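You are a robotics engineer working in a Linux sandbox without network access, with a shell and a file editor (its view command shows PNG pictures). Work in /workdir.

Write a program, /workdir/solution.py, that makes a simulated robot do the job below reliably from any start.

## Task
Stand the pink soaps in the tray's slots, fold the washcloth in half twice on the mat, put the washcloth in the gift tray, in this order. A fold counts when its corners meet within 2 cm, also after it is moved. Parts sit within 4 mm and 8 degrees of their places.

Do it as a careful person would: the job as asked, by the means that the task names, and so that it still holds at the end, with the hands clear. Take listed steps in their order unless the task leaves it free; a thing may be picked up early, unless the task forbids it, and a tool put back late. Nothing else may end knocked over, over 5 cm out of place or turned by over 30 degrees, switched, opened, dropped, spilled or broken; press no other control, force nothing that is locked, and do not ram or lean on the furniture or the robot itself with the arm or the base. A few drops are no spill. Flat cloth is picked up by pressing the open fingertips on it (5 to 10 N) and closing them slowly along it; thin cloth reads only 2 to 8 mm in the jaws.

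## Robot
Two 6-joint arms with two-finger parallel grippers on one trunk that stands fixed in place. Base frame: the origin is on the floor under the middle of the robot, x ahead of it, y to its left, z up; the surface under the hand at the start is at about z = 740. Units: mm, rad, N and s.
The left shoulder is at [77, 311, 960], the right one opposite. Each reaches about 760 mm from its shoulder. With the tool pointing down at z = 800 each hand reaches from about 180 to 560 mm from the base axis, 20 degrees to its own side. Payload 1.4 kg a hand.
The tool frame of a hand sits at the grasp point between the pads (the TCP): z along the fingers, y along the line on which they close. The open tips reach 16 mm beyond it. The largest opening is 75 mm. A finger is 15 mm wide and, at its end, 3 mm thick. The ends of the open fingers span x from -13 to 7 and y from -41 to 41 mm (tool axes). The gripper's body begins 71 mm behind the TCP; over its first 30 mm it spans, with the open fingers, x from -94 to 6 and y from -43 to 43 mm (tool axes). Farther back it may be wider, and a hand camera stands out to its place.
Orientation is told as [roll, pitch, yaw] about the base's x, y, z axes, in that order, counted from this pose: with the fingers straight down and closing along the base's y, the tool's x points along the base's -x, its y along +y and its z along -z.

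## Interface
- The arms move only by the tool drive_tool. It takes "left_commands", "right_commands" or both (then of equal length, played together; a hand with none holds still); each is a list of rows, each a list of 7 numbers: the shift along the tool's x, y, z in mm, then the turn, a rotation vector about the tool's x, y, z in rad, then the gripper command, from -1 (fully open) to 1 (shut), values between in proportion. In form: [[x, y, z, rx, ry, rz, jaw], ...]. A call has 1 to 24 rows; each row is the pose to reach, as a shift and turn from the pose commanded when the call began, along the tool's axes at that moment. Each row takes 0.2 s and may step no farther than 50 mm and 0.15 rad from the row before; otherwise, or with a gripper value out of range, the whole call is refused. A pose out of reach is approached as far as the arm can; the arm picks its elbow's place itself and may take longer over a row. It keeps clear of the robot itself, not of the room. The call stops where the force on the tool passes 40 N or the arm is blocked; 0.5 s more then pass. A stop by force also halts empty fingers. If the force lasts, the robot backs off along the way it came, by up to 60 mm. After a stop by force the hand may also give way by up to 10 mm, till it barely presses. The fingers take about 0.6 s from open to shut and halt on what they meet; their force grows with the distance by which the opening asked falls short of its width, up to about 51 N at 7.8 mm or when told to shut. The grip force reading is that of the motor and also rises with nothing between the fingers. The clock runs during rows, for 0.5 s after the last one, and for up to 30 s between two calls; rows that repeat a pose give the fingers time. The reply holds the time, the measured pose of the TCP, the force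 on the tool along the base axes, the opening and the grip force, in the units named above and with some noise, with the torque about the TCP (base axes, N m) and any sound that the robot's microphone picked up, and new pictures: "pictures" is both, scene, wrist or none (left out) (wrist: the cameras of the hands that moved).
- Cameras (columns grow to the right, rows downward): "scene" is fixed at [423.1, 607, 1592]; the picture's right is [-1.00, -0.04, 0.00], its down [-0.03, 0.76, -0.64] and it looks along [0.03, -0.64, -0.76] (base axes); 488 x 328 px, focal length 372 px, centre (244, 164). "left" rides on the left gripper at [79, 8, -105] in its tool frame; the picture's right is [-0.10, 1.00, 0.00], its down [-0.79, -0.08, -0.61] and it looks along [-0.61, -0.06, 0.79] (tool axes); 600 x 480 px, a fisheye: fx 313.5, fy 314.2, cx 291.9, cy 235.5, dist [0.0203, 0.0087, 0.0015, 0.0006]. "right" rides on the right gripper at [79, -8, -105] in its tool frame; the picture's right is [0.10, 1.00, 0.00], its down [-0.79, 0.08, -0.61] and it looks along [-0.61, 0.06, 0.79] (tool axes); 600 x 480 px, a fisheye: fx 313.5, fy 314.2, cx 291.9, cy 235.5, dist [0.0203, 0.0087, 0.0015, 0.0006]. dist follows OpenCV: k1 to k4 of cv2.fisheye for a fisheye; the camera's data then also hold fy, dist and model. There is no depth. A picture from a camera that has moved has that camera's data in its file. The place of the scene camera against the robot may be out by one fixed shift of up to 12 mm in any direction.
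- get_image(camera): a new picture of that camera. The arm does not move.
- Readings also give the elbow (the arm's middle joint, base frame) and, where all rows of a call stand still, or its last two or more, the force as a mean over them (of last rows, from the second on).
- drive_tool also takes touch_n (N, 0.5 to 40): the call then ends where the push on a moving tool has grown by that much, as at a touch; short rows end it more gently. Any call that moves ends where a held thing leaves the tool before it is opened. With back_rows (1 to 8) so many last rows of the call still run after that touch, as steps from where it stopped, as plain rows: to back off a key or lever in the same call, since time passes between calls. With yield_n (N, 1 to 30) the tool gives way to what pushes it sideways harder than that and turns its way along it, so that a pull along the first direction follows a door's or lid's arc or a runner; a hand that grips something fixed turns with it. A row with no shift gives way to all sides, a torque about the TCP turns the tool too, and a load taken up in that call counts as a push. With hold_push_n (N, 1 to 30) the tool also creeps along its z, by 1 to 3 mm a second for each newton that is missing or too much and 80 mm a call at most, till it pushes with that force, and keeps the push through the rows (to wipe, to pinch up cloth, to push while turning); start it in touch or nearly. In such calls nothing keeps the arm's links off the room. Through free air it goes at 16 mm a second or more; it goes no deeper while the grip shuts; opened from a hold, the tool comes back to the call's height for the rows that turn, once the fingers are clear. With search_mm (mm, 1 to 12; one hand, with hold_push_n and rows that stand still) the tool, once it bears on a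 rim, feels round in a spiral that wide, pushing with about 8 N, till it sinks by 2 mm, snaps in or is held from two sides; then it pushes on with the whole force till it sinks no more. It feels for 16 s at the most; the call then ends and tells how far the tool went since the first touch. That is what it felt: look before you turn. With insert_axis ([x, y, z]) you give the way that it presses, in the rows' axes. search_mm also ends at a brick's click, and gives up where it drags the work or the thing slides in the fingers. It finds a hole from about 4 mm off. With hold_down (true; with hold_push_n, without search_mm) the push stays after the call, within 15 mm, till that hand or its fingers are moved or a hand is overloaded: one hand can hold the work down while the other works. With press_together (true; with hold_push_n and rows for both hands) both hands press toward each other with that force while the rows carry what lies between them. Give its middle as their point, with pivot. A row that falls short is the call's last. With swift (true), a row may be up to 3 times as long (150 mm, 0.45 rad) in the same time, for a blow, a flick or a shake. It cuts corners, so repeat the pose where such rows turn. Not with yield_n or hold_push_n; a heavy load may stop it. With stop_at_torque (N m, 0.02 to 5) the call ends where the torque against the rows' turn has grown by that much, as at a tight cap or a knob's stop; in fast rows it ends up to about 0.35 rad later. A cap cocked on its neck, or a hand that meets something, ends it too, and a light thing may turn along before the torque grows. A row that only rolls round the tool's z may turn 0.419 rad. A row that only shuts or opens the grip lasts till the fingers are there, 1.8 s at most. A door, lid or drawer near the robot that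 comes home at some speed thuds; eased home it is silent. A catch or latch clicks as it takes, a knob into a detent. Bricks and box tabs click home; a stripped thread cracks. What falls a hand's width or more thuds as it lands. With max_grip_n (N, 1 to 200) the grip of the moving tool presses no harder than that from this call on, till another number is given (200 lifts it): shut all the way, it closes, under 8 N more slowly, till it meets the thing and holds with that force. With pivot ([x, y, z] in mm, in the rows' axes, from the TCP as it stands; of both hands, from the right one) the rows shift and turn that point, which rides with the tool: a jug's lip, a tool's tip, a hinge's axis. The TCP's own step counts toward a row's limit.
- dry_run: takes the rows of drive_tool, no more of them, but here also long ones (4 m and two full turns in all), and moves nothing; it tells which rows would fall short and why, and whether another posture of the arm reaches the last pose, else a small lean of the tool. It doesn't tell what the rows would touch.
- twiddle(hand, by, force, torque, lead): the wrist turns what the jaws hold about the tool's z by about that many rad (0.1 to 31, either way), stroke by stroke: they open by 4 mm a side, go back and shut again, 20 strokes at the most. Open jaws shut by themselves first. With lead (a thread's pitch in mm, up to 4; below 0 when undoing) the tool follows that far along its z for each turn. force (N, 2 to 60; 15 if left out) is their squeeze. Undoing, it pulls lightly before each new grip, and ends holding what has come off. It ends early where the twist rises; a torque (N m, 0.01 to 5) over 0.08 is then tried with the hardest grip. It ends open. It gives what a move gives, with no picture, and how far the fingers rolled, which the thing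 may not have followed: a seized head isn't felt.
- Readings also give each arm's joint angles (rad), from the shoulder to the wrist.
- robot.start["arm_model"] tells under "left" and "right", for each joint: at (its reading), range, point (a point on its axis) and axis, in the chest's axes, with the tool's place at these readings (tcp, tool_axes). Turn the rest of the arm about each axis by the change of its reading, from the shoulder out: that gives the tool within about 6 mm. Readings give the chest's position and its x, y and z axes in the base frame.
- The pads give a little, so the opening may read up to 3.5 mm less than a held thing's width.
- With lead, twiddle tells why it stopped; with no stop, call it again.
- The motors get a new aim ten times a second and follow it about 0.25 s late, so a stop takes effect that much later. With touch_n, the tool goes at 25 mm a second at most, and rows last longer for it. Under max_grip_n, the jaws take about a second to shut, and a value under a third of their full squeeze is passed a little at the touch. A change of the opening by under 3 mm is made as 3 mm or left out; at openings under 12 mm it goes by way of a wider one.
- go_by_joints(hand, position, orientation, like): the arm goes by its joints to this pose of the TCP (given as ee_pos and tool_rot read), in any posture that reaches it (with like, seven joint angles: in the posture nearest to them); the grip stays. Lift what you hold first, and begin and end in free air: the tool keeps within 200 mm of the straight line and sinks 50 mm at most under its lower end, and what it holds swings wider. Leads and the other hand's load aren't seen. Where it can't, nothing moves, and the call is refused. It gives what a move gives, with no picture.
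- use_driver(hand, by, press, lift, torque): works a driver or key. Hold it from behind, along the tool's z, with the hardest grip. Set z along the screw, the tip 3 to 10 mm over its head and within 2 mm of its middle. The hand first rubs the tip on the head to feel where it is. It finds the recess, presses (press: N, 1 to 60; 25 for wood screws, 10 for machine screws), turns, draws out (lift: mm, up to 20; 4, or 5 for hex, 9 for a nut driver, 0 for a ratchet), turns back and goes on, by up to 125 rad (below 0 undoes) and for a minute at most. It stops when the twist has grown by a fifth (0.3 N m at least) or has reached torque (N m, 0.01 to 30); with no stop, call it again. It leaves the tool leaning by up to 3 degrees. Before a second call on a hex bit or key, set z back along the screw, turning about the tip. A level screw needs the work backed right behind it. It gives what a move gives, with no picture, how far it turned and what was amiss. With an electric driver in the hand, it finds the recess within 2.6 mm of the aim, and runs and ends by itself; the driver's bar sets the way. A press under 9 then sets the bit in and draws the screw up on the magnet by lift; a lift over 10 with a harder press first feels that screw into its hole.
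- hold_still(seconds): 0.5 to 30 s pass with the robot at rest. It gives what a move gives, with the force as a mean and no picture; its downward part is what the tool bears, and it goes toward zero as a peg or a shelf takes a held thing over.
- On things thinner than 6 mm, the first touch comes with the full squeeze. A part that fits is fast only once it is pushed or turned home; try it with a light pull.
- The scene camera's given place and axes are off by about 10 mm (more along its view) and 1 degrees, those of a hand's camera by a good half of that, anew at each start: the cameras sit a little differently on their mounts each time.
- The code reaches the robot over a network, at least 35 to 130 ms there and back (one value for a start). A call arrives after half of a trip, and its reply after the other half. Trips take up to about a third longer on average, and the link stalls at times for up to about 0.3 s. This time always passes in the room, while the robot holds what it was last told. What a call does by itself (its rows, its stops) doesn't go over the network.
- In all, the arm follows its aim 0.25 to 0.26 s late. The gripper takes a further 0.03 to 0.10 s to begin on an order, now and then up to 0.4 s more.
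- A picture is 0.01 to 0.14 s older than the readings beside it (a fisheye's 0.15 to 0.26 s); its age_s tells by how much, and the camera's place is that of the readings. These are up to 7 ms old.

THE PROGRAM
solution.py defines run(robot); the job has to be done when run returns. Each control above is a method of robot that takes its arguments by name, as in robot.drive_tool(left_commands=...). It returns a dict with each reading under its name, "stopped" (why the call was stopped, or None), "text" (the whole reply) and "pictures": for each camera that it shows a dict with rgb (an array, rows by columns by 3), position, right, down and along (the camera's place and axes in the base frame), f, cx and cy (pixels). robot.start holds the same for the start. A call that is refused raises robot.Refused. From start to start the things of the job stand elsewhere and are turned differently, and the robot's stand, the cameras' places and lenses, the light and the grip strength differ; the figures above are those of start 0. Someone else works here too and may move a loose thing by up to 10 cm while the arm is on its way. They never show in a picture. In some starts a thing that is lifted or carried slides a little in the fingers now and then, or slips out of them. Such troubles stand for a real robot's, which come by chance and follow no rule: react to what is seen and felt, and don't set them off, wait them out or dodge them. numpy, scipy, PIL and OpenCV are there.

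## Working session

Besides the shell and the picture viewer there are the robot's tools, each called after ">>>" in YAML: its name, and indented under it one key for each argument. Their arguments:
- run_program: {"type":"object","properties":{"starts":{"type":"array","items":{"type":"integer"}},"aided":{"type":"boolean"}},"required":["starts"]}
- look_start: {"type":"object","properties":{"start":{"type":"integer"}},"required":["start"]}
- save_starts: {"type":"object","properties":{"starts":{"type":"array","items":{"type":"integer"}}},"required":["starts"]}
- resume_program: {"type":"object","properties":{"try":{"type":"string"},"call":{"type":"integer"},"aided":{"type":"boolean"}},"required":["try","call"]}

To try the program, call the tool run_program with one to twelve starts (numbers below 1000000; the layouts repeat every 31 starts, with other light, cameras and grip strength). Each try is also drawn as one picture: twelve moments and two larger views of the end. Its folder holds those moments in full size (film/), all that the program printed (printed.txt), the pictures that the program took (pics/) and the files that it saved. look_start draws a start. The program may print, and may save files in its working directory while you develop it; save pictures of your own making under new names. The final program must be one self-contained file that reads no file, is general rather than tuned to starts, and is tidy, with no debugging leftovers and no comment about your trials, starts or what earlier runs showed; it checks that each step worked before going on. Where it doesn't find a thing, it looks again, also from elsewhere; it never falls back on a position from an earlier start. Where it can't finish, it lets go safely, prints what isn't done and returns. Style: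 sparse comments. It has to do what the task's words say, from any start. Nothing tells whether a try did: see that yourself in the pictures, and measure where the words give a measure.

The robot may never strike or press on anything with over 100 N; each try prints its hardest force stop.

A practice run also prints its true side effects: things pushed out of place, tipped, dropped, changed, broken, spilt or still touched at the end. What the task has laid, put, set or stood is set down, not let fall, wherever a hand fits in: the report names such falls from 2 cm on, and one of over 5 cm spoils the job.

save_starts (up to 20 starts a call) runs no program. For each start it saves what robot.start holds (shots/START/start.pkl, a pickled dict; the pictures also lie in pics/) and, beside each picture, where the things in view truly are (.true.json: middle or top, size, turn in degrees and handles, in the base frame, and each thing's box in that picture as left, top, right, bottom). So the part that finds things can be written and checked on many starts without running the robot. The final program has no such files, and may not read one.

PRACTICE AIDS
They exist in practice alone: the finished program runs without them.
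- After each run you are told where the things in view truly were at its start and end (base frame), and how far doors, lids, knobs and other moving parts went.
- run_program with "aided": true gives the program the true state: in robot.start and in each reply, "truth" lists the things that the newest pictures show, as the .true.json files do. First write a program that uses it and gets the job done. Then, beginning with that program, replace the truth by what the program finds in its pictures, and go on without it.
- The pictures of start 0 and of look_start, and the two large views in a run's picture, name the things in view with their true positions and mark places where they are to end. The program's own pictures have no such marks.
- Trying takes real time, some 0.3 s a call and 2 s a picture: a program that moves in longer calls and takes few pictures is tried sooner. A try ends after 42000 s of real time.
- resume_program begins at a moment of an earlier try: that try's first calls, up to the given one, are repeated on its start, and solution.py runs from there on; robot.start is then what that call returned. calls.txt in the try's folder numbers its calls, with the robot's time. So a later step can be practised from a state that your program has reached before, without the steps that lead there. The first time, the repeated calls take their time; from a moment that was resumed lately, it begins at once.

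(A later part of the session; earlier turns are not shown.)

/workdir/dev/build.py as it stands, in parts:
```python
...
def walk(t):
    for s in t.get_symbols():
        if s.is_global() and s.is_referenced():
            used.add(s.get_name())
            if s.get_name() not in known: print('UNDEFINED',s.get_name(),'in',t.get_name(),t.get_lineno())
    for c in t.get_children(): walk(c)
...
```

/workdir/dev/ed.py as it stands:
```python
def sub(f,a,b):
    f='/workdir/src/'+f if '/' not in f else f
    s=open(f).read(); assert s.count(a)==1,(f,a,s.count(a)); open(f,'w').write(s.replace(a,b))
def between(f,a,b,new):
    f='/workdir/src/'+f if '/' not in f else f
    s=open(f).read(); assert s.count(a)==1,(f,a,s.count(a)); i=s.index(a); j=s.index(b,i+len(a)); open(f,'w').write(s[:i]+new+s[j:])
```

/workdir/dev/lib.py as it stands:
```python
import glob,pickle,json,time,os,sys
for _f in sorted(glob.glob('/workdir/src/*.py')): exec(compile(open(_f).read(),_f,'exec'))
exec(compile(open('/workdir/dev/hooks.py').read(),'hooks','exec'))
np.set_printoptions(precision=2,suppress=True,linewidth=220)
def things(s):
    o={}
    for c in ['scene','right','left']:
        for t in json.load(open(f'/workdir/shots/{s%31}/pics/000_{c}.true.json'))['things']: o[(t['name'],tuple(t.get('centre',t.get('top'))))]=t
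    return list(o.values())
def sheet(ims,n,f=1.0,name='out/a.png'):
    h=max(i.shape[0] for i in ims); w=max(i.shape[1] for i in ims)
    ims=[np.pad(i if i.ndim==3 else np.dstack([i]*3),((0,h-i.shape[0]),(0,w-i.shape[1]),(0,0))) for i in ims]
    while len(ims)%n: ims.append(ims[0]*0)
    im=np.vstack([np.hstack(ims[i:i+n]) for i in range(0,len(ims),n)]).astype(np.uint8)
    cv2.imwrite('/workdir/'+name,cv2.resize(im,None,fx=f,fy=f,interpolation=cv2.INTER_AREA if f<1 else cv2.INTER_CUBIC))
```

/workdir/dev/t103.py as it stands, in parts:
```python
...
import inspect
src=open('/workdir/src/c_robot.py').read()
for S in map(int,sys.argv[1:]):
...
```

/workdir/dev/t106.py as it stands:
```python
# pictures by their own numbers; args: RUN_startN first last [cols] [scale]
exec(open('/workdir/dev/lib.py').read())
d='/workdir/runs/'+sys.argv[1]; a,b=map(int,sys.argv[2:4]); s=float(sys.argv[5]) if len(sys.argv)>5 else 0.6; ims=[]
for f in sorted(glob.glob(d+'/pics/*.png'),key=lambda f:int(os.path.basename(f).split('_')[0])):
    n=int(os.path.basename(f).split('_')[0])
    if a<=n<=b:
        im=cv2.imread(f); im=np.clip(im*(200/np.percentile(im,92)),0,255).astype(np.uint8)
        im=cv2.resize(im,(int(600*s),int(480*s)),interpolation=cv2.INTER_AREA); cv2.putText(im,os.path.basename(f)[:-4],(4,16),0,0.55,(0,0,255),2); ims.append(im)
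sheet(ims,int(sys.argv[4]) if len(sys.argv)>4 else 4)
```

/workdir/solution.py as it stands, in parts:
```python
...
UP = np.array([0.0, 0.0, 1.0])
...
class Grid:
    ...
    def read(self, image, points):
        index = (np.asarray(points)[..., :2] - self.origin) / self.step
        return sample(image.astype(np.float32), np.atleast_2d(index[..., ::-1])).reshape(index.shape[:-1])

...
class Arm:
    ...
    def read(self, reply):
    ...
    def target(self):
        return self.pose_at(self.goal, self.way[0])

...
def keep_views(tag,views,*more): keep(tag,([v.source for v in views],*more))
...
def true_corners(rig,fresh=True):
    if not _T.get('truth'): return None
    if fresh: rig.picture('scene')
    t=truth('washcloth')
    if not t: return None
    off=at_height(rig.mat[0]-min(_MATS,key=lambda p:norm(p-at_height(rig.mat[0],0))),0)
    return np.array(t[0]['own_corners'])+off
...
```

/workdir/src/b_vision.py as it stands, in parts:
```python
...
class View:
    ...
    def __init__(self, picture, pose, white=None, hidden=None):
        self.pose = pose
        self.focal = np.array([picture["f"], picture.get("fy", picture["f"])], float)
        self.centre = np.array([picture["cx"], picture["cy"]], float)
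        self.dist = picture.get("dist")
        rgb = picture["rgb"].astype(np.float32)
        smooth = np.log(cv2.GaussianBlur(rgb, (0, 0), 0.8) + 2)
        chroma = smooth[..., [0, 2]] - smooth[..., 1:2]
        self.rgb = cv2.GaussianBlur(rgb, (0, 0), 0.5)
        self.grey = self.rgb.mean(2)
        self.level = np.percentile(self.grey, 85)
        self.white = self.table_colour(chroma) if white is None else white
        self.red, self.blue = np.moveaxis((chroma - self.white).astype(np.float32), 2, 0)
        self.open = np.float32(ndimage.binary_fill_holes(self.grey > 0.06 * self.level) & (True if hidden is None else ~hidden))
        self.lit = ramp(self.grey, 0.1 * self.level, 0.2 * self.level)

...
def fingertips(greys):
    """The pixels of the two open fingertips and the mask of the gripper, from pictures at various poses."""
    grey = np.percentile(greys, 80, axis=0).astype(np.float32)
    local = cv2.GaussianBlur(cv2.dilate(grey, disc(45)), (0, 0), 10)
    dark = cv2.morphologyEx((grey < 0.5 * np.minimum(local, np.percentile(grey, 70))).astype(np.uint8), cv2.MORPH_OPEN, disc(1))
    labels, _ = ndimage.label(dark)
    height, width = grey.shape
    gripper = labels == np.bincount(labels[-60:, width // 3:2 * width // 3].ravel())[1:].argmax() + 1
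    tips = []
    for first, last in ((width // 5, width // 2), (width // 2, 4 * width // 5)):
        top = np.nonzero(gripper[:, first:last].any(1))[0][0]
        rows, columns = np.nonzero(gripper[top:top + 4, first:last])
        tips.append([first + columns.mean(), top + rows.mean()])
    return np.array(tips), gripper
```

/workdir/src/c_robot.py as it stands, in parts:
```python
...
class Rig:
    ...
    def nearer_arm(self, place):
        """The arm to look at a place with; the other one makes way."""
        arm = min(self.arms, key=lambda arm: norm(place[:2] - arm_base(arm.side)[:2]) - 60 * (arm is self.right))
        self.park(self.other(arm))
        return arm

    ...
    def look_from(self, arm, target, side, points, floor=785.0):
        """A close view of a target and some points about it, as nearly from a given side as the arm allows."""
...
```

```bash
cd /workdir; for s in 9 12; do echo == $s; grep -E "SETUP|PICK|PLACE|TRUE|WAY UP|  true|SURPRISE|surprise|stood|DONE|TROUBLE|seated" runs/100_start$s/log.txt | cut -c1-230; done
```

```text
== 9
[64 114s]   true [([629.0, 297.0, 767.0], 1.0, 0)]
[64 114s]   WAY UP [630.39 297.4  766.61] [0. 0. 0. 0.] [-0. -0.  1.]
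[64 114s]   true [([528.0, 237.0, 767.0], 45.0, 0)]
[64 114s]   WAY UP [528.64 236.62 766.84] [0. 0. 0. 0.] [-0.  0.  1.]
[64 114s]   true [([443.0, 223.0, 767.0], 157.0, 0)]
[64 114s]   WAY UP [444.16 222.95 766.97] [0. 0. 0. 0.] [-0.  0.  1.]
[64 114s]   true [([346.0, 241.0, 767.0], -136.0, 0)]
[64 114s]   WAY UP [346.29 241.16 767.83] [0. 0. 0. 0.] [-0. -0.  1.]
[64 114s] SETUP PICK 9.24 left [630.39 297.4  766.61   1.34] 24.00 25.00 2 [0. 0. 1.]
[71 132s] SETUP PLACE [ 358.55 -110.6   769.      0.  ] [0. 0. 1.]
[75 139s] stood [-3.85  3.86 -0.69  0.97  0.6   0.11]
[77 142s] SETUP PICK 8.17 right [ 354.7  -106.74  769.   -179.89] 54.00 50.00 2 [-0. -0.  1.]
[87 164s] setup surprise a soap slipped out of the fingers
[87 164s] SETUP PICK 5.01 left [528.64 236.62 766.84  44.9 ] 24.00 20.00 3 [ 0. -0.  1.]
[96 184s] SETUP PLACE [ 393.55 -110.64  769.    -30.  ] [0. 0. 1.]
[98 187s] setup surprise something lies where a soap was to be put
== 12
[22 37s]   true [([476.0, 225.0, 767.0], -62.0, 0)]
[22 37s]   WAY UP [471.96 224.18 766.73] [0. 0. 0. 0.] [-0. -0.  1.]
[22 37s]   true [([384.0, 237.0, 767.0], 102.0, 0)]
[22 37s]   WAY UP [379.26 238.06 767.92] [0. 0. 0. 0.] [-0.  0.  1.]
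[22 37s]   true [([602.0, 255.0, 767.0], -176.0, 0)]
[22 37s]   WAY UP [596.54 257.22 767.53] [0. 0. 0. 0.] [-0.  0.  1.]
[22 37s]   true [([287.0, 261.0, 767.0], -153.0, 0)]
[22 37s]   WAY UP [282.15 258.85 766.33] [0. 0. 0. 0.] [-0.  0.  1.]
[22 37s] SETUP PICK 8.91 left [471.96 224.18 766.73 -62.04] 24.00 15.00 2 [-0.  0.  1.]
[29 53s] SETUP PLACE [548.38 135.64 769.   -30.  ] [0. 0. 1.]
[33 58s] stood [-4.81 -1.19  0.06 -0.34  1.02  0.07]
[35 61s] SETUP PICK 6.52 left [543.63 137.01 769.   150.07] 54.00 45.00 2 [-0. -0.  1.]
[45 82s] SETUP PLACE [479.19  -4.77 754.   180.  ] [-0.  1. -0.]
[49 90s] stood [ 4.34  1.26  2.38 -0.71 -0.1   0.7 ]
[51 93s] SETUP PICK 3.66 right [474.85  -2.39 754.    -0.1 ] 54.00 55.00 0 [0. 1. 0.]
[60 113s] SETUP PLACE [ 341.21 -355.57  767.     30.  ] [0. 0. 1.]
[64 120s] stood [ 0.36  1.02  1.97 -0.76  0.33  0.05]
[66 124s] SETUP PICK 5.01 left [379.26 238.06 767.92 102.57] 24.00 40.00 1 [-0. -0.  1.]
[74 143s] SETUP PLACE [ 479.19   -4.77  769.   -153.43] [1. 0. 0.]
[79 153s] stood [-0.61 -3.41  3.16  0.2   0.7   1.05]
[83 161s] TRUE [([346.0, -351.0, 767.0], 30.0, 180), ([287.0, 261.0, 767.0], -153.0, 0), ([479.0, -2.0, 769.0], -180.0, 90), ([602.0, 255.0, 767.0], -176.0, 0)]
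[99 188s]   true [([479.0, -2.0, 769.0], -180.0, 90)]
[108 206s]   WAY UP [475.67  -1.7  768.66] [0.13 0.15 0.18 0.49] [-0.02  1.    0.  ]
[108 206s]   true [([346.0, -351.0, 767.0], 30.0, 180)]
[118 230s]   WAY UP [ 344.33 -353.48  766.15] [0.14 0.14 0.17 0.4 ] [-0. -0. -1.]
[118 230s] PICK slot 3 2.76 left [282.54 261.21 768.22  28.74] 24.00 5.00 top 0 [ 0. -0.  1.]
[126 247s] PLACE [ 304.8  -110.77  769.     30.  ] False [0. 0. 1.]
[130 253s] stood [-0.27  3.05 -0.7   0.87 -0.34  0.07]
[132 256s] PICK slot 3 0.59 right [ 303.04 -108.26  769.     30.07] 54.00 25.00 top 0 [0. 0. 1.]
[140 277s] PLACE [ 599.19 -281.33  773.    -55.79] True [-0.01 -0.    1.  ]
[148 292s] seated [-1.54  0.77  1.23] [-3.8 -0.9  4.9]
[153 299s] PICK slot 2 2.61 left [597.49 256.74 767.54   3.43] 24.00 20.00 top 0 [-0. -0.  1.]
[161 318s] PLACE [ 304.8  -110.77  769.   -120.  ] False [0. 0. 1.]
[165 326s] stood [-2.25 -4.71  0.37 -0.92  0.69  0.15]
[167 329s] PICK slot 2 0.30 right [ 301.84 -106.47  769.     60.15] 24.00 20.00 top 0 [0. 0. 1.]
[177 353s] SURPRISE a soap slipped out of the fingers
[194 383s]   true [([307.0, -106.0, 769.0], 60.0, 0)]
[204 405s]   WAY UP [ 303.71 -105.52  768.5 ] [0.18 0.19 0.22 0.88] [-0.  0.  1.]
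[204 405s] PICK slot 2 0.30 right [ 303.71 -105.52  768.5    60.58] 24.00 20.00 top 0 [ 0. -0.  1.]
[211 420s] PLACE [ 560.05 -308.87  771.99  -55.76] True [-0.02 -0.    1.  ]
[218 434s] seated [-2.11  0.    0.11] [-5.6 -0.7  4.9]
[224 444s] PICK slot 1 5.18 left [ 475.74   -2.63  767.32 -160.21] 24.00 45.00 top 0 [1. 0. 0.]
[233 467s] PLACE [443.59 100.03 769.    90.  ] False [0. 0. 1.]
[238 477s] stood [ 2.12  2.62 -1.05  1.19 -0.37  0.19]
[240 480s] PICK slot 1 0.48 right [440.97 102.15 769.    90.19] 24.00 30.00 top 0 [0. 0. 1.]
[248 500s] PLACE [ 518.72 -337.01  772.22  -55.76] True [-0.02 -0.    1.  ]
[254 512s] seated [-1.35  0.47  0.26] [-0.1 -0.2  4.9]
[259 521s] PICK slot 0 6.48 right [ 346.89 -353.02  766.85   28.22] 54.00 45.00 top 2 [0. 0. 1.]
[267 538s] PLACE [478.38 135.23 754.     0.  ] False [0. 1. 0.]
[271 546s] stood [-3.44  2.11  2.04 -0.66  0.06 -0.37]
[273 549s] PICK slot 0 3.35 left [474.95 133.19 754.     0.06] 54.00 50.00 top 0 [ 0. -1. -0.]
[281 568s] PLACE [ 479.19   -4.77  769.   -150.  ] False [0. 0. 1.]
[286 578s] stood [ 3.9  -5.88 -1.15 -1.04 -0.66  0.1 ]
[288 581s] PICK slot 0 0.24 right [472.87  -1.62 769.    30.1 ] 24.00 15.00 top 0 [0. 0. 1.]
[296 601s] PLACE [ 477.39 -365.14  772.45  -55.76] True [-0.02 -0.    1.  ]
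[304 615s] seated [-1.26  1.04  0.44] [-3.4 -0.3  5.3]
[318 646s] SOAPS DONE
[319 646s] TRUE [([478.0, -366.0, 772.0], 124.0, 1), ([602.0, -280.0, 772.0], 124.0, 1), ([520.0, -337.0, 772.0], -56.0, 1), ([561.0, -310.0, 772.0], -55.0, 1)]
```

```bash
cd /workdir; awk -F'[][ ]' '$2>=77 && $2<=87' runs/100_start9/log.txt | cut -c1-170; grep -n "^class Surprise\|^class Trouble" -A2 src/*.py; python3 dev/build.py final; wc solution.py; awk 'length>150' solution.py | wc -l; grep -n "note(\|_T\b\|#dev\|keep\w*(" solution.py | head
```

```text
[77 142s] SETUP PICK 8.17 right [ 354.7  -106.74  769.   -179.89] 54.00 50.00 2 [-0. -0.  1.]
[80 153s] hover [ 0.02  1.64  0.01  0.1  -0.01  0.05] 185 214 0.95
[81 155s]    settle [-1.57  0.55 -0.66  0.08  0.05  0.02]
[82 157s]    settle [ 0.05 -0.29  0.87 -0.01  0.34  0.09]
[84 161s] gripped 53.50 [-0.04  2.78  1.41 -0.19 -0.03  0.13]
[85 161s]   pattern [ 0.18 -0.11  0.17  0.    0.    0.  ] 0.99 1711
[85 161s] in hand [-2.71 -0.33  0.15  0.14  0.02 -0.36] 163
[86 163s]   ! ['stopped in row 4 (right hand): the held thing left the tool; the commanded pose is now the measured one']
[87 164s] setup surprise a soap slipped out of the fingers
[87 164s] SETUP PICK 5.01 left [528.64 236.62 766.84  44.9 ] 24.00 20.00 3 [ 0. -0.  1.]
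src/a_geometry.py:38:class Trouble(Exception):
src/a_geometry.py-39-    """A step could not be done."""
src/a_geometry.py-40-
--
src/a_geometry.py:42:class Surprise(Trouble):
src/a_geometry.py-43-    """Things are not as they were thought to be."""
src/a_geometry.py-44-
  2652  17024 137942 solution.py
0
```

```bash
cd /workdir; sed -n '/def part_layers/,/def misfit/p' src/g_cloth.py | grep -v '#dev'
```

```text
    def part_layers(self, outline):
        """Stroke across a cloth that stays doubled, so that the corners of its layers come apart."""
        _, sides, angle = cv2.minAreaRect(outline.contour.astype(np.float32))
        across = np.radians(angle) + np.pi / 2 * (sides[0] > sides[1]) + np.pi * self.random.integers(2)
        self.area_before = 0
        self.stroke(np.r_[outline.centre, across, 1], np.zeros(2), np.array([50.0, 0.0]), MAT_Z + 2 * LAYER)

    def unfold(self, frame, half, outline):
        """Take the top layer of the folded cloth by its corner and draw it out on the mat."""
        corner = spots(frame, [18, 10] - half, self.floor + (2 * self.folds - 1) * LAYER - 4), frame[2] + frame[3] * np.pi / 2, 0
        plan = self.plan_dragging(TOP_GRIP, corner, outline, self.flat_places()[0][0, :2], 260)
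        self.folds, self.floor, self.released, self.area_before = 0, MAT_Z, [], 0
        if plan is None:
            raise Surprise("the folded washcloth is out of reach")
        self.handle(TOP_GRIP, plan[2], outline)
        self.frame = plan[1][:4]

    def fold(self, flat, outline):
        """Fold the flat cloth along its middle; False if the hands can't get at it."""
        plan = self.plan_first_fold(flat)
        if plan:
            self.handle(EDGE_GRIP, plan[2], outline)
            self.folds, self.frame, self.lays = 1, moved(plan[1][:4], hand=plan[1][8]), []
        else:
            self.poor_flats += [moved(flat, turn=turn) for turn in np.arange(4) * np.pi / 2]
        return bool(plan)

    def close_view(self, frame, corner, z):
        """A view straight down on a corner of the cloth."""
        place, near = spots(frame, corner, z), np.array([[18, 18], [18, -15], [18, -45], [15, -75], [-45, -75]])
        view = self.rig.look_from(self.rig.nearer_arm(place), place, UP, spots(frame, corner + np.sign(corner) * np.r_[near, near[:, ::-1]], z))
        return view

    def corners_at(self, quarter):
        """Where in its frame the corners of the twice folded cloth are: the top one, the bottom one and those between."""
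        z, corner = self.floor + 3 * LAYER, -QUARTER
        view = self.close_view(quarter, corner, z)
        top = corner_layers(view, quarter, corner, z)[0] + CURL
        side, end = (edge_end(view, quarter, corner, z - LAYER, k) for k in (0, 1))
        if self.floor == MAT_Z:
            bottom = in_frame(quarter, self.bottom_corner)
            second, self.overhang = np.array([bottom[0] + self.ledges[1], end[1]]), bottom[1] - end[1]
        else:
            # The lower layers may be hidden, but they can't reach farther from the creases than they are wide.
            second = np.array([max(end[0], corner[0] + HEM + self.ledges[1] / 2), end[1]])
            bottom = second + [-self.ledges[1], self.overhang]
        return np.array([top, bottom, second, side, end])

    def layers(self, half, last_seen):
        """Where in the frame of the once folded cloth the corners of its top layer are, and those of the bottom one.

        A hidden bottom corner is taken to be where along x it was last seen, or else well under the top layer.
        """
        z, tops, bottoms = MAT_Z + 1.5 * LAYER, [], []
        for end, corner in enumerate(HALF * [[-1, 1], [-1, -1]]):
            view = self.close_view(half, corner, z)
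            top, bottom = corner_layers(view, half, corner, z)
            side_ledge, end_ledge = (bottom - top) * np.sign(corner)
            if side_ledge < 2.5 and end_ledge > 5:
                last_seen[end] = edge_end(view, half, corner, z - LAYER, 1)[0]
            elif side_ledge > 1:
                last_seen[end] = top[0] - max(side_ledge, 3)
            elif end in last_seen:
                last_seen[end] = max(last_seen[end], top[0] - 3)
            bottom[0] = last_seen.get(end, top[0] + 5.5)
            tops.append(top)
            bottoms.append(bottom)
        tops, bottoms = np.array(tops), np.array(bottoms)
        bottoms[:, 1] = tops[:, 1] + (bottoms - tops)[:, 1].sum()
        self.bottom_corner = spots(half, [bottoms[1, 0], bottoms[:, 1].mean() - CLOTH_HALF], MAT_Z)[:2]
        return tops, bottoms

    def align(self, half):
        """Stroke the top layer into the place that it needs for the second fold.

        Gives the cloth's frame and how much farther than usual its end has to be carried; None if it stays askew.
        """
        last_seen = {}
        for strokes_left in range(7, -1, -1):
            top, bottom = self.layers(half, last_seen)
            self.ledges = (top - bottom)[:, 0]
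            sidewise, lengthwise = SIDE_LEDGES - self.ledges, (bottom - top)[0, 1] - END_LEDGE
            misses = np.abs([*sidewise, lengthwise]) / [7, 4.5, 3.3]
            if misses.max() < 1 or np.abs([*sidewise, lengthwise]).max() > 32 or not strokes_left:
                break
            end = int(lengthwise < 0) if misses.argmax() == 2 else misses.argmax()
            inward = misses.argmax() < 2 and sidewise[end] > 0
            shift = np.array([min(sidewise[end], 9 * inward), lengthwise * (end == (lengthwise < 0))])
            places = np.c_[np.full(24, 25 if inward else -20), np.linspace(92 - 184 * end, 0, 24)]
            on_mat = np.abs(to_local(self.rig.mat, spots(half, places, MAT_Z))[:, :2]).max(1) < MAT_HALF - 35
            self.stroke(half, places[on_mat.argmax()], shift, MAT_Z + 2 * LAYER)
        if misses.max() > 1.7:
            return None
        edge = (top + bottom)[:, 0] / 2
        frame = moved(half, edge.mean() + HALF[0], bottom[0, 1] - HALF[1], (edge[1] - edge[0]) / (2 * CLOTH_HALF))
        return frame, lengthwise

    def fold_again(self, half, farther):
        costs = self.finishing_costs(half[None]).ravel()
        plan = best_plan(self.rig, self.rig.arms, costs, lambda arm: [second_fold(arm, half, farther)], self.soaps.solids(), IF_NEED_BE_NARROWLY)
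        if plan is None:
            self.poor_halves.append(half)
            raise Surprise("the folded washcloth is out of reach")
        self.handle(END_GRIP, plan[2], None)
        self.folds, self.frame, self.strokes_left = 2, moved(half, across=-CLOTH_HALF / 2), 3

    def misfit(self, quarter):
```

```bash
cd /workdir; grep -h TROUBLE runs/0[89]*/log.txt | sed 's/.*TROUBLE//' | sort | uniq -c; python3 - <<'E'
import ast
src=open('solution.py').read(); t=ast.parse(src)
for fn in ast.walk(t):
    if isinstance(fn,ast.FunctionDef):
        st={}; ld=set()
        for n in ast.walk(fn):
            if isinstance(n,ast.Name): (ld.add(n.id) if isinstance(n.ctx,ast.Load) else st.setdefault(n.id,n.lineno))
            if isinstance(n,ast.AugAssign) and isinstance(n.target,ast.Name): ld.add(n.target.id)
        for k,l in st.items():
            if k not in ld and k!='_': print('unused',fn.name,k,l)
        for a in fn.args.args:
            if a.arg not in ld and a.arg!='self': print('unused arg',fn.name,a.arg)
        b=fn.body
        if len(b)>1 and isinstance(b[-1],ast.Return) and isinstance(b[-1].value,ast.Name) and isinstance(b[-2],ast.Assign) and getattr(b[-2].targets[0],'id',0)==b[-1].value.id: print('assign+return',fn.name)
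E
grep -n "def close_view" -A8 src/g_cloth.py | cut -c1-120; head -12 solution.py; grep -c "^ *#" solution.py; grep -n "#" solution.py | grep -v -- "-----" | cut -c1-170
```

```text
      1  the washcloth could not be folded neatly
      9  time limit
unused fingertips height 761
assign+return view
assign+return scene_view
assign+return close_view
126:    def close_view(self, frame, corner, z):
127-        """A view straight down on a corner of the cloth."""
128-        place, near = spots(frame, corner, z), np.array([[18, 18], [18, -15], [18, -45], [15, -75], [-45, -75]])
129-        view = self.rig.look_from(self.rig.nearer_arm(place), place, UP, spots(frame, corner + np.sign(corner) * np.
130-        keep_views('corner', [view], frame, corner, z, true_corners(self.rig))  #dev
131-        return view
132-
133-    def corners_at(self, quarter):
134-        """Where in its frame the corners of the twice folded cloth are: the top one, the bottom one and those betwe
"""Stand the soaps in the tray, spread the washcloth, fold it twice and lay it in the tray.

Lengths are in mm and angles in rad; a pose is a pair (position, rotation matrix) in the base frame.
"""
import contextlib
import copy
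import functools
import itertools

import cv2
import numpy as np
from scipy import ndimage
32
17:# The bench in the mat's frame: its front edge, and the walls behind it and on its right.
29:# The stripes on a soap's broad faces follow one wave: its height every 3 mm across the soap.
520:# The turns that leave a soap's shape as it is: onto each of its four edges, and from there end for end.
777:# An arm's errors: shift and turn of its base, joint offsets, shift and turn of its camera, play of its first joint.
779:# In this middling posture the errors cancel at the grasp point.
781:# A finger's section at its tip and at its root: z, its ends in x, its thickness.
1333:# Which edge of a soap's pose each edge of each of its twins is, and the other way round.
1437:# A soap stands either on its slot's floor or, wedged, well over this height above it.
1619:        # A soap that has fallen on the tray may bar the slots, so it goes first.
1803:# A frame of the cloth is [x, y, heading, hand]; hand is 1, or -1 where its y axis is mirrored.
1804:# A stop of the fingers is [x, y, z, the heading along which they close].
1993:# Cloth is set down this far short of its place, so that being dragged there draws it smooth.
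1997:# The second fold lands a little short, as its top layer can be drawn out but hardly pushed back.
1999:# The inner layer creeps out in the second fold; set back by this much at the end that is carried, it does so at both ends alike.
2001:# The ledges along the open side, at the end that is carried and at the one that stays, where it shows the bottom corner.
2003:# A stroked layer springs back by about this much along x and y: if drawn outward, and if pushed inward.
2005:# The topmost corner curls up, so it lies farther in than it looks.
2290:            # On the smooth wood a stroke slides the whole stack.
2366:            # The lower layers may be hidden, but they can't reach farther from the creases than they are wide.
```

```bash
cd /workdir; grep -n "view.source" -B3 -A2 src/c_robot.py; python3 - <<'E'
import re
exec(open('dev/ed.py').read())
s=open('src/c_robot.py').read()
s,n=re.subn(r"        view = (View\(.*\))\n        view\.source = .*#dev\n        return view\n",r"        return \1\n",s); print(n); open('src/c_robot.py','w').write(s)
sub('b_vision.py',"        self.pose = pose\n        self.focal","        self.source = (picture, pose, white, hidden)  #dev\n        self.pose = pose\n        self.focal")
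sub('b_vision.py',"    height, width = grey.shape\n","    width = grey.shape[1]\n")
sub('g_cloth.py',"        view = self.rig.look_from(self.rig.nearer_arm(place), place, UP,","        return self.rig.look_from(self.rig.nearer_arm(place), place, UP,")
sub('g_cloth.py',"        keep_views('corner', [view], frame, corner, z, true_corners(self.rig))  #dev\n        return view\n","")
E
python3 dev/build.py final; cp solution.py old/final_4.py; cp -r src old/src_final_4; diff old/final_3.py solution.py | grep -c '^[<>]'; diff old/final_3.py solution.py | grep -n "View(\|look_from"
```

```text
354-        picture = self.picture(arm.name)
355-        pose = arm.camera_pose(given_pose(picture), arm.q, arm.way[0])
356-        view = View(picture, pose, arm.white, self.hidden_by_fingers(arm, picture))
357:        view.source = (picture, pose, arm.white, self.hidden_by_fingers(arm, picture))  #dev
358-        return view
359-
--
415-    def scene_view(self):
416-        picture = self.picture("scene")
417-        view = View(picture, self.scene_pose, self.scene_white, self.hidden_by_arms(View(picture, self.scene_pose, 0)))
418:        view.source = (picture, self.scene_pose, self.scene_white, view.open < 0.5)  #dev
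419-        return view
420-
2
96
26:<         view = View(picture, pose, arm.white, self.hidden_by_fingers(arm, picture))
29:>         return View(picture, pose, arm.white, self.hidden_by_fingers(arm, picture))
31:<         view = View(picture, self.scene_pose, self.scene_white, self.hidden_by_arms(View(picture, self.scene_pose, 0)))
34:>         return View(picture, self.scene_pose, self.scene_white, self.hidden_by_arms(View(picture, self.scene_pose, 0)))
142:<         view = self.rig.look_from(self.rig.nearer_arm(place), place, UP, spots(frame, corner + np.sign(corner) * np.r_[near, near[:, ::-1]], z))
145:>         return self.rig.look_from(self.rig.nearer_arm(place), place, UP, spots(frame, corner + np.sign(corner) * np.r_[near, near[:, ::-1]], z))
```

>>> run_program:
  starts: [1005,1006,1007,1008]

```text
start 1005: the program ran to its end; ended at 1570 s after 731 calls; force stops 0; side effects: none; picture: runs/101_start1005/film.png
truly, at the start (base frame, mm): gift tray middle [543.0, -320.0, 756.0], turned 26.0 degrees; guest soap middle [394.0, 170.0, 767.0], turned 107.0 degrees; guest soap middle [544.0, 200.0, 767.0], turned 19.0 degrees; guest soap middle [341.0, 298.0, 767.0], turned 110.0 degrees; guest soap middle [630.0, 235.0, 767.0], turned 94.0 degrees; washcloth middle [441.0, -27.0, 760.0], its own corners [[454.0, -25.0, 745.0], [529.0, -109.0, 745.0], [321.0, -20.0, 745.0], [446.0, 112.0, 746.0]], 40% lying open; mat top [488.0, -40.0, 742.0], turned -90.0 degrees; gift tray top [512.0, -335.0, 746.0], turned 26.0 degrees; brown mailer right front ear middle [369.0, 433.0, 741.0], turned to -0.0 degrees (shut 90.0, open 0.0); brown mailer front wall middle [368.0, 540.0, 741.0], turned to 0.0 degrees (shut 90.0, open 0.0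); brown mailer right outer wall middle [447.0, 424.0, 741.0], turned to -0.0 degrees (shut 90.0, open 0.0); brown mailer right wall top middle [447.0, 393.0, 741.0], turned to -0.0 degrees (shut 90.0, open 0.0); brown mailer middle [447.0, 540.0, 741.0], turned -90.0 degrees; brown mailer right inner wall middle [447.0, 363.0, 741.0], turned to -0.0 degrees (shut 90.0, open 0.0); brown mailer left front ear middle [369.0, 647.0, 741.0], turned to -0.0 degrees (shut 90.0, open 0.0); banded soap bar middle [448.0, 270.0, 755.0], turned -4.0 degrees
truly, at the end (base frame, mm): gift tray middle [540.0, -319.0, 756.0], turned 25.0 degrees; guest soap middle [657.0, -346.0, 772.0], turned 26.0 degrees; guest soap middle [614.0, -256.0, 774.0], turned -155.0 degrees; guest soap middle [635.0, -301.0, 773.0], turned -155.0 degrees; guest soap middle [592.0, -210.0, 774.0], turned 25.0 degrees; washcloth middle [504.0, -338.0, 758.0], its own corners [[421.0, -318.0, 775.0], [414.0, -309.0, 773.0], [415.0, -309.0, 754.0], [418.0, -316.0, 750.0]], 27% lying open; mat top [488.0, -40.0, 742.0], turned -90.0 degrees; gift tray top [510.0, -333.0, 746.0], turned 25.0 degrees; brown mailer right front ear middle [369.0, 433.0, 741.0], turned to -0.0 degrees (shut 90.0, open 0.0); brown mailer front wall middle [368.0, 540.0, 741.0], turned to 0.0 degrees (shut 90.0, open 0.0); brown mailer right wall top middle [447.0, 393.0, 741.0], turned to -0.0 degrees (shut 90.0, open 0.0); brown mailer right inner wall middle [447.0, 363.0, 741.0], turned to -0.0 degrees (shut 90.0, open 0.0); brown mailer right outer wall middle [447.0, 424.0, 741.0], turned to -0.0 degrees (shut 90.0, open 0.0); banded soap bar middle [448.0, 270.0, 755.0], turned -4.0 degrees; brown mailer middle [447.0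, 540.0, 741.0], turned -90.0 degrees; brown mailer right back ear middle [525.0, 433.0, 741.0], turned to 0.0 degrees (shut 90.0, open 0.0)
truly, parts that move: brown mailer right front ear turns from 90 (shut) to 0 (open) degrees: -0 at the start, -0 to -0 on the way, -0 at the end; brown mailer front wall turns from 90 (shut) to 0 (open) degrees: 0 at the start, 0 to 0 on the way, 0 at the end; brown mailer right outer wall turns from 90 (shut) to 0 (open) degrees: -0 at the start, -0 to -0 on the way, -0 at the end; brown mailer right wall top turns from 90 (shut) to 0 (open) degrees: -0 at the start, -0 to -0 on the way, -0 at the end; brown mailer right inner wall turns from 90 (shut) to 0 (open) degrees: -0 at the start, -0 to -0 on the way, -0 at the end; brown mailer left front ear turns from 90 (shut) to 0 (open) degrees: -0 at the start, -0 to -0 on the way, -0 at the end; brown mailer right back ear turns from 90 (shut) to 0 (open) degrees: 0 at the start, 0 to 0 on the way, 0 at the end; brown mailer right lid wing turns from 90 (shut) to 0 (open) degrees: 0 at the start, 0 to 0 on the way, 0 at the end
Done.

start 1006: the program ran to its end; ended at 4068 s after 1854 calls; force stops 0; side effects: none; picture: runs/101_start1006/film.png
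truly, at the start (base frame, mm): gift tray middle [474.0, -243.0, 756.0], turned 121.0 degrees; guest soap middle [268.0, 230.0, 767.0], turned -87.0 degrees; guest soap middle [425.0, 219.0, 767.0], turned 175.0 degrees; guest soap middle [623.0, 161.0, 767.0], turned 36.0 degrees; guest soap middle [257.0, 311.0, 767.0], turned 106.0 degrees; washcloth middle [341.0, 23.0, 760.0], its own corners [[354.0, 25.0, 745.0], [429.0, -59.0, 745.0], [221.0, 30.0, 745.0], [346.0, 162.0, 746.0]], 40% lying open; mat top [388.0, 10.0, 742.0], turned -90.0 degrees; gift tray top [491.0, -272.0, 746.0], turned 121.0 degrees; banded soap bar middle [348.0, 320.0, 755.0], turned -4.0 degrees; brown mailer right inner wall middle [347.0, 413.0, 741.0], turned to -0.0 degrees (shut 90.0, open 0.0); brown mailer right wall top middle [347.0, 443.0, 741.0], turned to -0.0 degrees (shut 90.0, open 0.0); brown mailer right outer wall middle [347.0, 474.0, 741.0], turned to -0.0 degrees (shut 90.0, open 0.0); brown mailer right back ear middle [425.0, 483.0, 741.0], turned to 0.0 degrees (shut 90.0, open 0.0); brown mailer right front ear middle [270.0, 483.0, 741.0], turned to -0.0 degrees (shut 90.0, open 0.0); brown mailer right lid wing middle [504.0, 493.0, 741.0], turned to 0.0 degrees (shut 90.0, open 0.0)
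truly, at the end (base frame, mm): gift tray middle [474.0, -243.0, 756.0], turned 121.0 degrees; guest soap middle [489.0, -125.0, 774.0], turned 122.0 degrees; guest soap middle [446.0, -150.0, 774.0], turned 121.0 degrees; guest soap middle [361.0, -202.0, 774.0], turned -59.0 degrees; guest soap middle [403.0, -176.0, 774.0], turned 121.0 degrees; washcloth middle [495.0, -277.0, 759.0], its own corners [[528.0, -189.0, 760.0], [521.0, -195.0, 768.0], [528.0, -193.0, 750.0], [511.0, -183.0, 757.0]], 27% lying open; mat top [388.0, 10.0, 742.0], turned -90.0 degrees; gift tray top [491.0, -272.0, 746.0], turned 121.0 degrees; brown mailer right front ear middle [270.0, 483.0, 741.0], turned to -0.0 degrees (shut 90.0, open 0.0); banded soap bar middle [348.0, 320.0, 755.0], turned -4.0 degrees; brown mailer right inner wall middle [347.0, 413.0, 741.0], turned to -0.0 degrees (shut 90.0, open 0.0); brown mailer right wall top middle [347.0, 443.0, 741.0], turned to -0.0 degrees (shut 90.0, open 0.0); brown mailer right outer wall middle [347.0, 474.0, 741.0], turned to -0.0 degrees (shut 90.0, open 0.0); brown mailer right back ear middle [425.0, 483.0, 741.0], turned to 0.0 degrees (shut 90.0, open 0.0); brown mailer front wall middle [269.0, 590.0, 741.0], turned to 0.0 degrees (shut 90.0, open 0.0); brown mailer middle [347.0, 590.0, 741.0], turned -90.0 degrees
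truly, parts that move: brown mailer right inner wall turns from 90 (shut) to 0 (open) degrees: -0 at the start, -0 to -0 on the way, -0 at the end; brown mailer right wall top turns from 90 (shut) to 0 (open) degrees: -0 at the start, -0 to -0 on the way, -0 at the end; brown mailer right outer wall turns from 90 (shut) to 0 (open) degrees: -0 at the start, -0 to -0 on the way, -0 at the end; brown mailer right back ear turns from 90 (shut) to 0 (open) degrees: 0 at the start, 0 to 0 on the way, 0 at the end; brown mailer right front ear turns from 90 (shut) to 0 (open) degrees: -0 at the start, -0 to -0 on the way, -0 at the end; brown mailer right lid wing turns from 90 (shut) to 0 (open) degrees: 0 at the start, 0 to 0 on the way, 0 at the end; brown mailer front wall turns from 90 (shut) to 0 (open) degrees: 0 at the start, 0 to 0 on the way, 0 at the end; brown mailer left front ear turns from 90 (shut) to 0 (open) degrees: -0 at the start, -0 to -0 on the way, -0 at the end
Done.

start 1007: the program ran to its end; ended at 982 s after 437 calls; force stops 0; side effects: none; picture: runs/101_start1007/film.png
truly, at the start (base frame, mm): gift tray middle [622.0, -127.0, 756.0], turned 52.0 degrees; guest soap middle [288.0, 223.0, 767.0], turned 139.0 degrees; guest soap middle [364.0, 247.0, 767.0], turned -144.0 degrees; guest soap middle [572.0, 256.0, 767.0], turned -2.0 degrees; guest soap middle [450.0, 233.0, 767.0], turned 148.0 degrees; washcloth middle [341.0, 23.0, 760.0], its own corners [[354.0, 25.0, 745.0], [429.0, -59.0, 745.0], [221.0, 30.0, 745.0], [346.0, 162.0, 746.0]], 40% lying open; mat top [388.0, 10.0, 742.0], turned -90.0 degrees; gift tray top [601.0, -154.0, 747.0], turned 52.0 degrees; brown mailer right front ear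 middle [270.0, 483.0, 741.0], turned to -0.0 degrees (shut 90.0, open 0.0); brown mailer front wall middle [269.0, 590.0, 741.0], turned to 0.0 degrees (shut 90.0, open 0.0); brown mailer right outer wall middle [347.0, 474.0, 741.0], turned to -0.0 degrees (shut 90.0, open 0.0); brown mailer right wall top middle [347.0, 443.0, 741.0], turned to -0.0 degrees (shut 90.0, open 0.0); brown mailer right inner wall middle [347.0, 413.0, 741.0], turned to -0.0 degrees (shut 90.0, open 0.0); brown mailer middle [347.0, 590.0, 741.0], turned -90.0 degrees; banded soap bar middle [348.0, 320.0, 755.0], turned -4.0 degrees; brown mailer right back ear middle [425.0, 483.0, 741.0], turned to 0.0 degrees (shut 90.0, open 0.0)
truly, at the end (base frame, mm): gift tray middle [594.0, -143.0, 757.0], turned 37.0 degrees; guest soap middle [652.0, -65.0, 773.0], turned 37.0 degrees; guest soap middle [344.0, 259.0, 765.0], turned -155.0 degrees; guest soap middle [622.0, -26.0, 773.0], turned -143.0 degrees; guest soap middle [684.0, -105.0, 773.0], turned 37.0 degrees; washcloth middle [341.0, 23.0, 760.0], its own corners [[354.0, 25.0, 745.0], [429.0, -59.0, 745.0], [221.0, 30.0, 745.0], [346.0, 162.0, 746.0]], 40% lying open; mat top [388.0, 10.0, 742.0], turned -90.0 degrees; gift tray top [567.0, -164.0, 747.0], turned 37.0 degrees; banded soap bar middle [348.0, 320.0, 755.0], turned -4.0 degrees; brown mailer right inner wall middle [347.0, 413.0, 741.0], turned to -0.0 degrees (shut 90.0, open 0.0); brown mailer right wall top middle [347.0, 443.0, 741.0], turned to -0.0 degrees (shut 90.0, open 0.0); brown mailer right outer wall middle [347.0, 474.0, 741.0], turned to -0.0 degrees (shut 90.0, open 0.0); brown mailer right back ear middle [425.0, 483.0, 741.0], turned to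 0.0 degrees (shut 90.0, open 0.0); brown mailer middle [347.0, 590.0, 741.0], turned -90.0 degrees; brown mailer back wall middle [426.0, 590.0, 741.0], turned to -0.0 degrees (shut 90.0, open 0.0); brown mailer right lid wing middle [504.0, 493.0, 741.0], turned to 0.0 degrees (shut 90.0, open 0.0)
truly, parts that move: brown mailer right front ear turns from 90 (shut) to 0 (open) degrees: -0 at the start, -0 to -0 on the way, -0 at the end; brown mailer front wall turns from 90 (shut) to 0 (open) degrees: 0 at the start, 0 to 0 on the way, 0 at the end; brown mailer right outer wall turns from 90 (shut) to 0 (open) degrees: -0 at the start, -0 to -0 on the way, -0 at the end; brown mailer right wall top turns from 90 (shut) to 0 (open) degrees: -0 at the start, -0 to -0 on the way, -0 at the end; brown mailer right inner wall turns from 90 (shut) to 0 (open) degrees: -0 at the start, -0 to -0 on the way, -0 at the end; brown mailer right back ear turns from 90 (shut) to 0 (open) degrees: 0 at the start, 0 to 0 on the way, 0 at the end; brown mailer right lid wing turns from 90 (shut) to 0 (open) degrees: 0 at the start, 0 to 0 on the way, 0 at the end; brown mailer back wall turns from 90 (shut) to 0 (open) degrees: -0 at the start, -0 to -0 on the way, -0 at the end
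Not done: standing the soaps in the slots, folding the washcloth, laying it in the tray (no soap can be brought to the slots that are still empty).

start 1008: the program ran to its end; ended at 2128 s after 961 calls; force stops 0; side effects: none; picture: runs/101_start1008/film.png
truly, at the start (base frame, mm): gift tray middle [455.0, -348.0, 755.0], turned -170.0 degrees; guest soap middle [252.0, 270.0, 767.0], turned 67.0 degrees; guest soap middle [353.0, 187.0, 767.0], turned -115.0 degrees; guest soap middle [282.0, 182.0, 767.0], turned 49.0 degrees; guest soap middle [474.0, 196.0, 767.0], turned 15.0 degrees; washcloth middle [408.0, -32.0, 763.0], its own corners [[421.0, -36.0, 745.0], [473.0, -130.0, 745.0], [286.0, 6.0, 745.0], [418.0, 95.0, 746.0]], 35% lying open; mat top [388.0, -40.0, 742.0], turned -90.0 degrees; gift tray top [488.0, -342.0, 745.0], turned -170.0 degrees; banded soap bar middle [348.0, 270.0, 755.0], turned -4.0 degrees; brown mailer right inner wall middle [347.0, 363.0, 741.0], turned to -0.0 degrees (shut 90.0, open 0.0); brown mailer right wall top middle [347.0, 393.0, 741.0], turned to -0.0 degrees (shut 90.0, open 0.0); brown mailer right outer wall middle [347.0, 424.0, 741.0], turned to -0.0 degrees (shut 90.0, open 0.0); brown mailer right front ear middle [270.0, 433.0, 741.0], turned to -0.0 degrees (shut 90.0, open 0.0); brown mailer right back ear middle [425.0, 433.0, 741.0], turned to 0.0 degrees (shut 90.0, open 0.0)
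truly, at the end (base frame, mm): gift tray middle [454.0, -348.0, 755.0], turned -170.0 degrees; guest soap middle [356.0, -339.0, 772.0], turned -170.0 degrees; guest soap middle [365.0, -387.0, 772.0], turned -170.0 degrees; guest soap middle [373.0, -437.0, 772.0], turned -170.0 degrees; guest soap middle [348.0, -290.0, 772.0], turned -171.0 degrees; washcloth middle [483.0, -346.0, 758.0], its own corners [[410.0, -302.0, 754.0], [400.0, -295.0, 761.0], [404.0, -305.0, 767.0], [404.0, -297.0, 749.0]], 26% lying open; mat top [388.0, -40.0, 742.0], turned -90.0 degrees; gift tray top [488.0, -342.0, 745.0], turned -170.0 degrees; brown mailer right front ear middle [270.0, 433.0, 741.0], turned to -0.0 degrees (shut 90.0, open 0.0); brown mailer right wall top middle [347.0, 393.0, 741.0], turned to -0.0 degrees (shut 90.0, open 0.0); brown mailer right outer wall middle [347.0, 424.0, 741.0], turned to -0.0 degrees (shut 90.0, open 0.0); brown mailer right inner wall middle [347.0, 363.0, 741.0], turned to -0.0 degrees (shut 90.0, open 0.0); banded soap bar middle [348.0, 270.0, 755.0], turned -4.0 degrees; brown mailer middle [347.0, 540.0, 741.0], turned -90.0 degrees; brown mailer right back ear middle [425.0, 433.0, 741.0], turned to 0.0 degrees (shut 90.0, open 0.0); brown mailer back wall middle [426.0, 540.0, 741.0], turned to -0.0 degrees (shut 90.0, open 0.0)
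truly, parts that move: brown mailer right inner wall turns from 90 (shut) to 0 (open) degrees: -0 at the start, -0 to -0 on the way, -0 at the end; brown mailer right wall top turns from 90 (shut) to 0 (open) degrees: -0 at the start, -0 to -0 on the way, -0 at the end; brown mailer right outer wall turns from 90 (shut) to 0 (open) degrees: -0 at the start, -0 to -0 on the way, -0 at the end; brown mailer right front ear turns from 90 (shut) to 0 (open) degrees: -0 at the start, -0 to -0 on the way, -0 at the end; brown mailer right back ear turns from 90 (shut) to 0 (open) degrees: 0 at the start, 0 to 0 on the way, 0 at the end; brown mailer front wall turns from 90 (shut) to 0 (open) degrees: 0 at the start, 0 to 0 on the way, 0 at the end; brown mailer back wall turns from 90 (shut) to 0 (open) degrees: -0 at the start, -0 to -0 on the way, -0 at the end; brown mailer right lid wing turns from 90 (shut) to 0 (open) degrees: 0 at the start, 0 to 0 on the way, 0 at the end
Done.
```

```bash
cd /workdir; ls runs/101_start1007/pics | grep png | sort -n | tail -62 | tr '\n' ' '
```

```text
263_right.png 269_right.png 279_scene.png 281_right.png 283_right.png 286_right.png 289_left.png 291_left.png 294_left.png 296_left.png 298_left.png 300_left.png 302_left.png 304_left.png 308_right.png 312_right.png 316_right.png 325_right.png 327_right.png 331_right.png 340_scene.png 342_right.png 344_right.png 347_right.png 350_left.png 352_left.png 354_left.png 356_left.png 359_left.png 362_left.png 364_left.png 366_left.png 368_left.png 372_left.png 375_left.png 383_right.png 391_scene.png 393_right.png 395_right.png 397_right.png 400_left.png 402_left.png 404_left.png 406_left.png 408_left.png 410_left.png 413_left.png 416_left.png 419_right.png 424_right.png 428_right.png 436_right.png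 443_right.png 445_right.png 449_left.png 453_left.png 456_left.png 464_right.png 468_right.png 471_right.png 480_right.png 482_right.png 
```

View /workdir/runs/101_start1007/film.png

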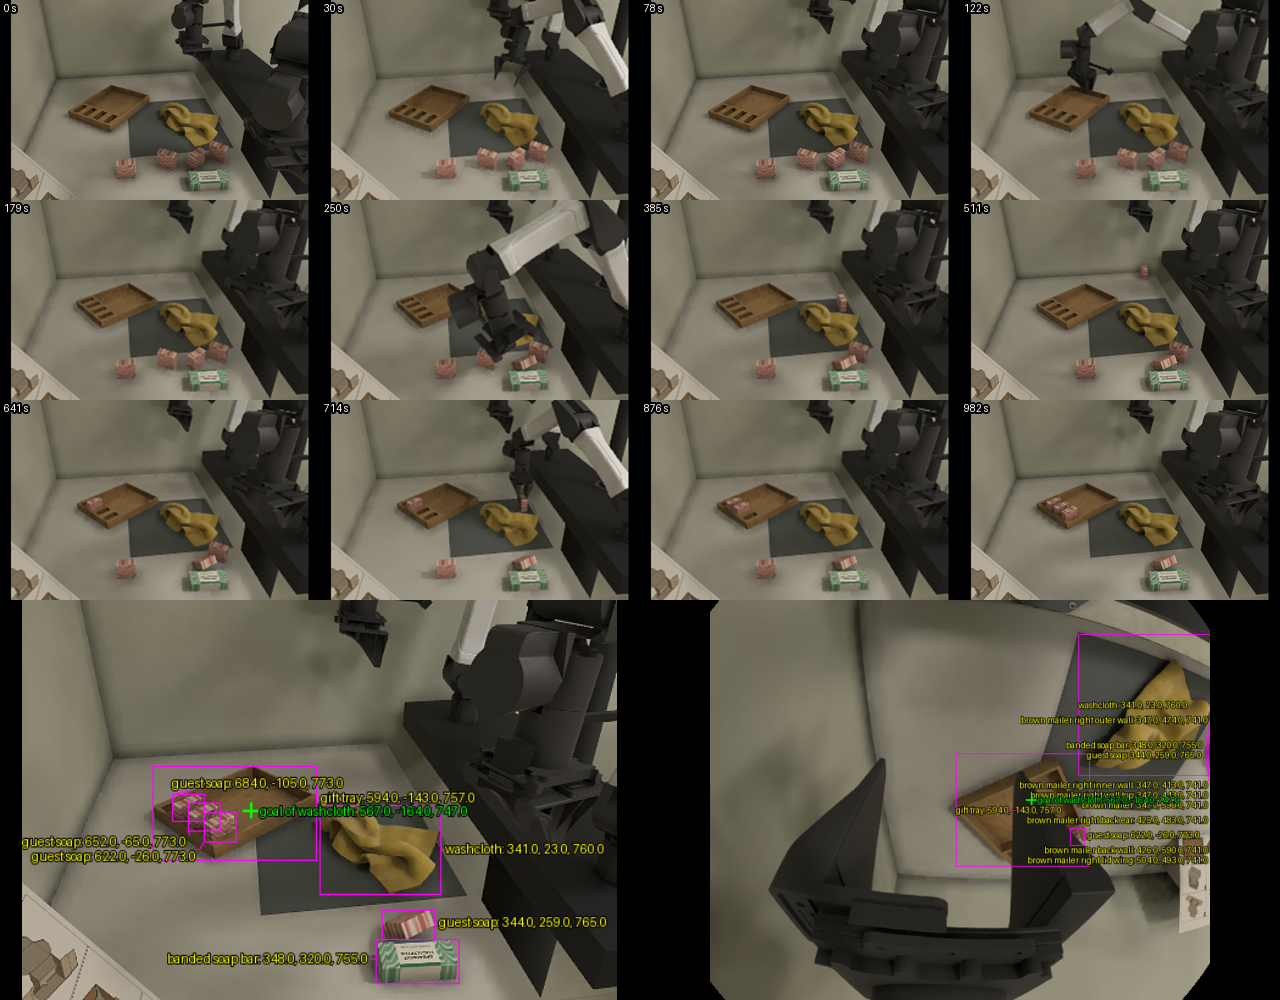

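```bash
cd /workdir; ls -l --time-style=+%H:%M runs/101_start*/film.png | awk '{print $6,$7}'; python3 dev/t106.py 101_start1007 96 150 5 0.55; grep -n -i "stop\|left the" runs/101_start1007/calls.txt | head
```

```text
00:00 runs/101_start1005/film.png
00:00 runs/101_start1006/film.png
00:00 runs/101_start1007/film.png
00:00 runs/101_start1008/film.png
```

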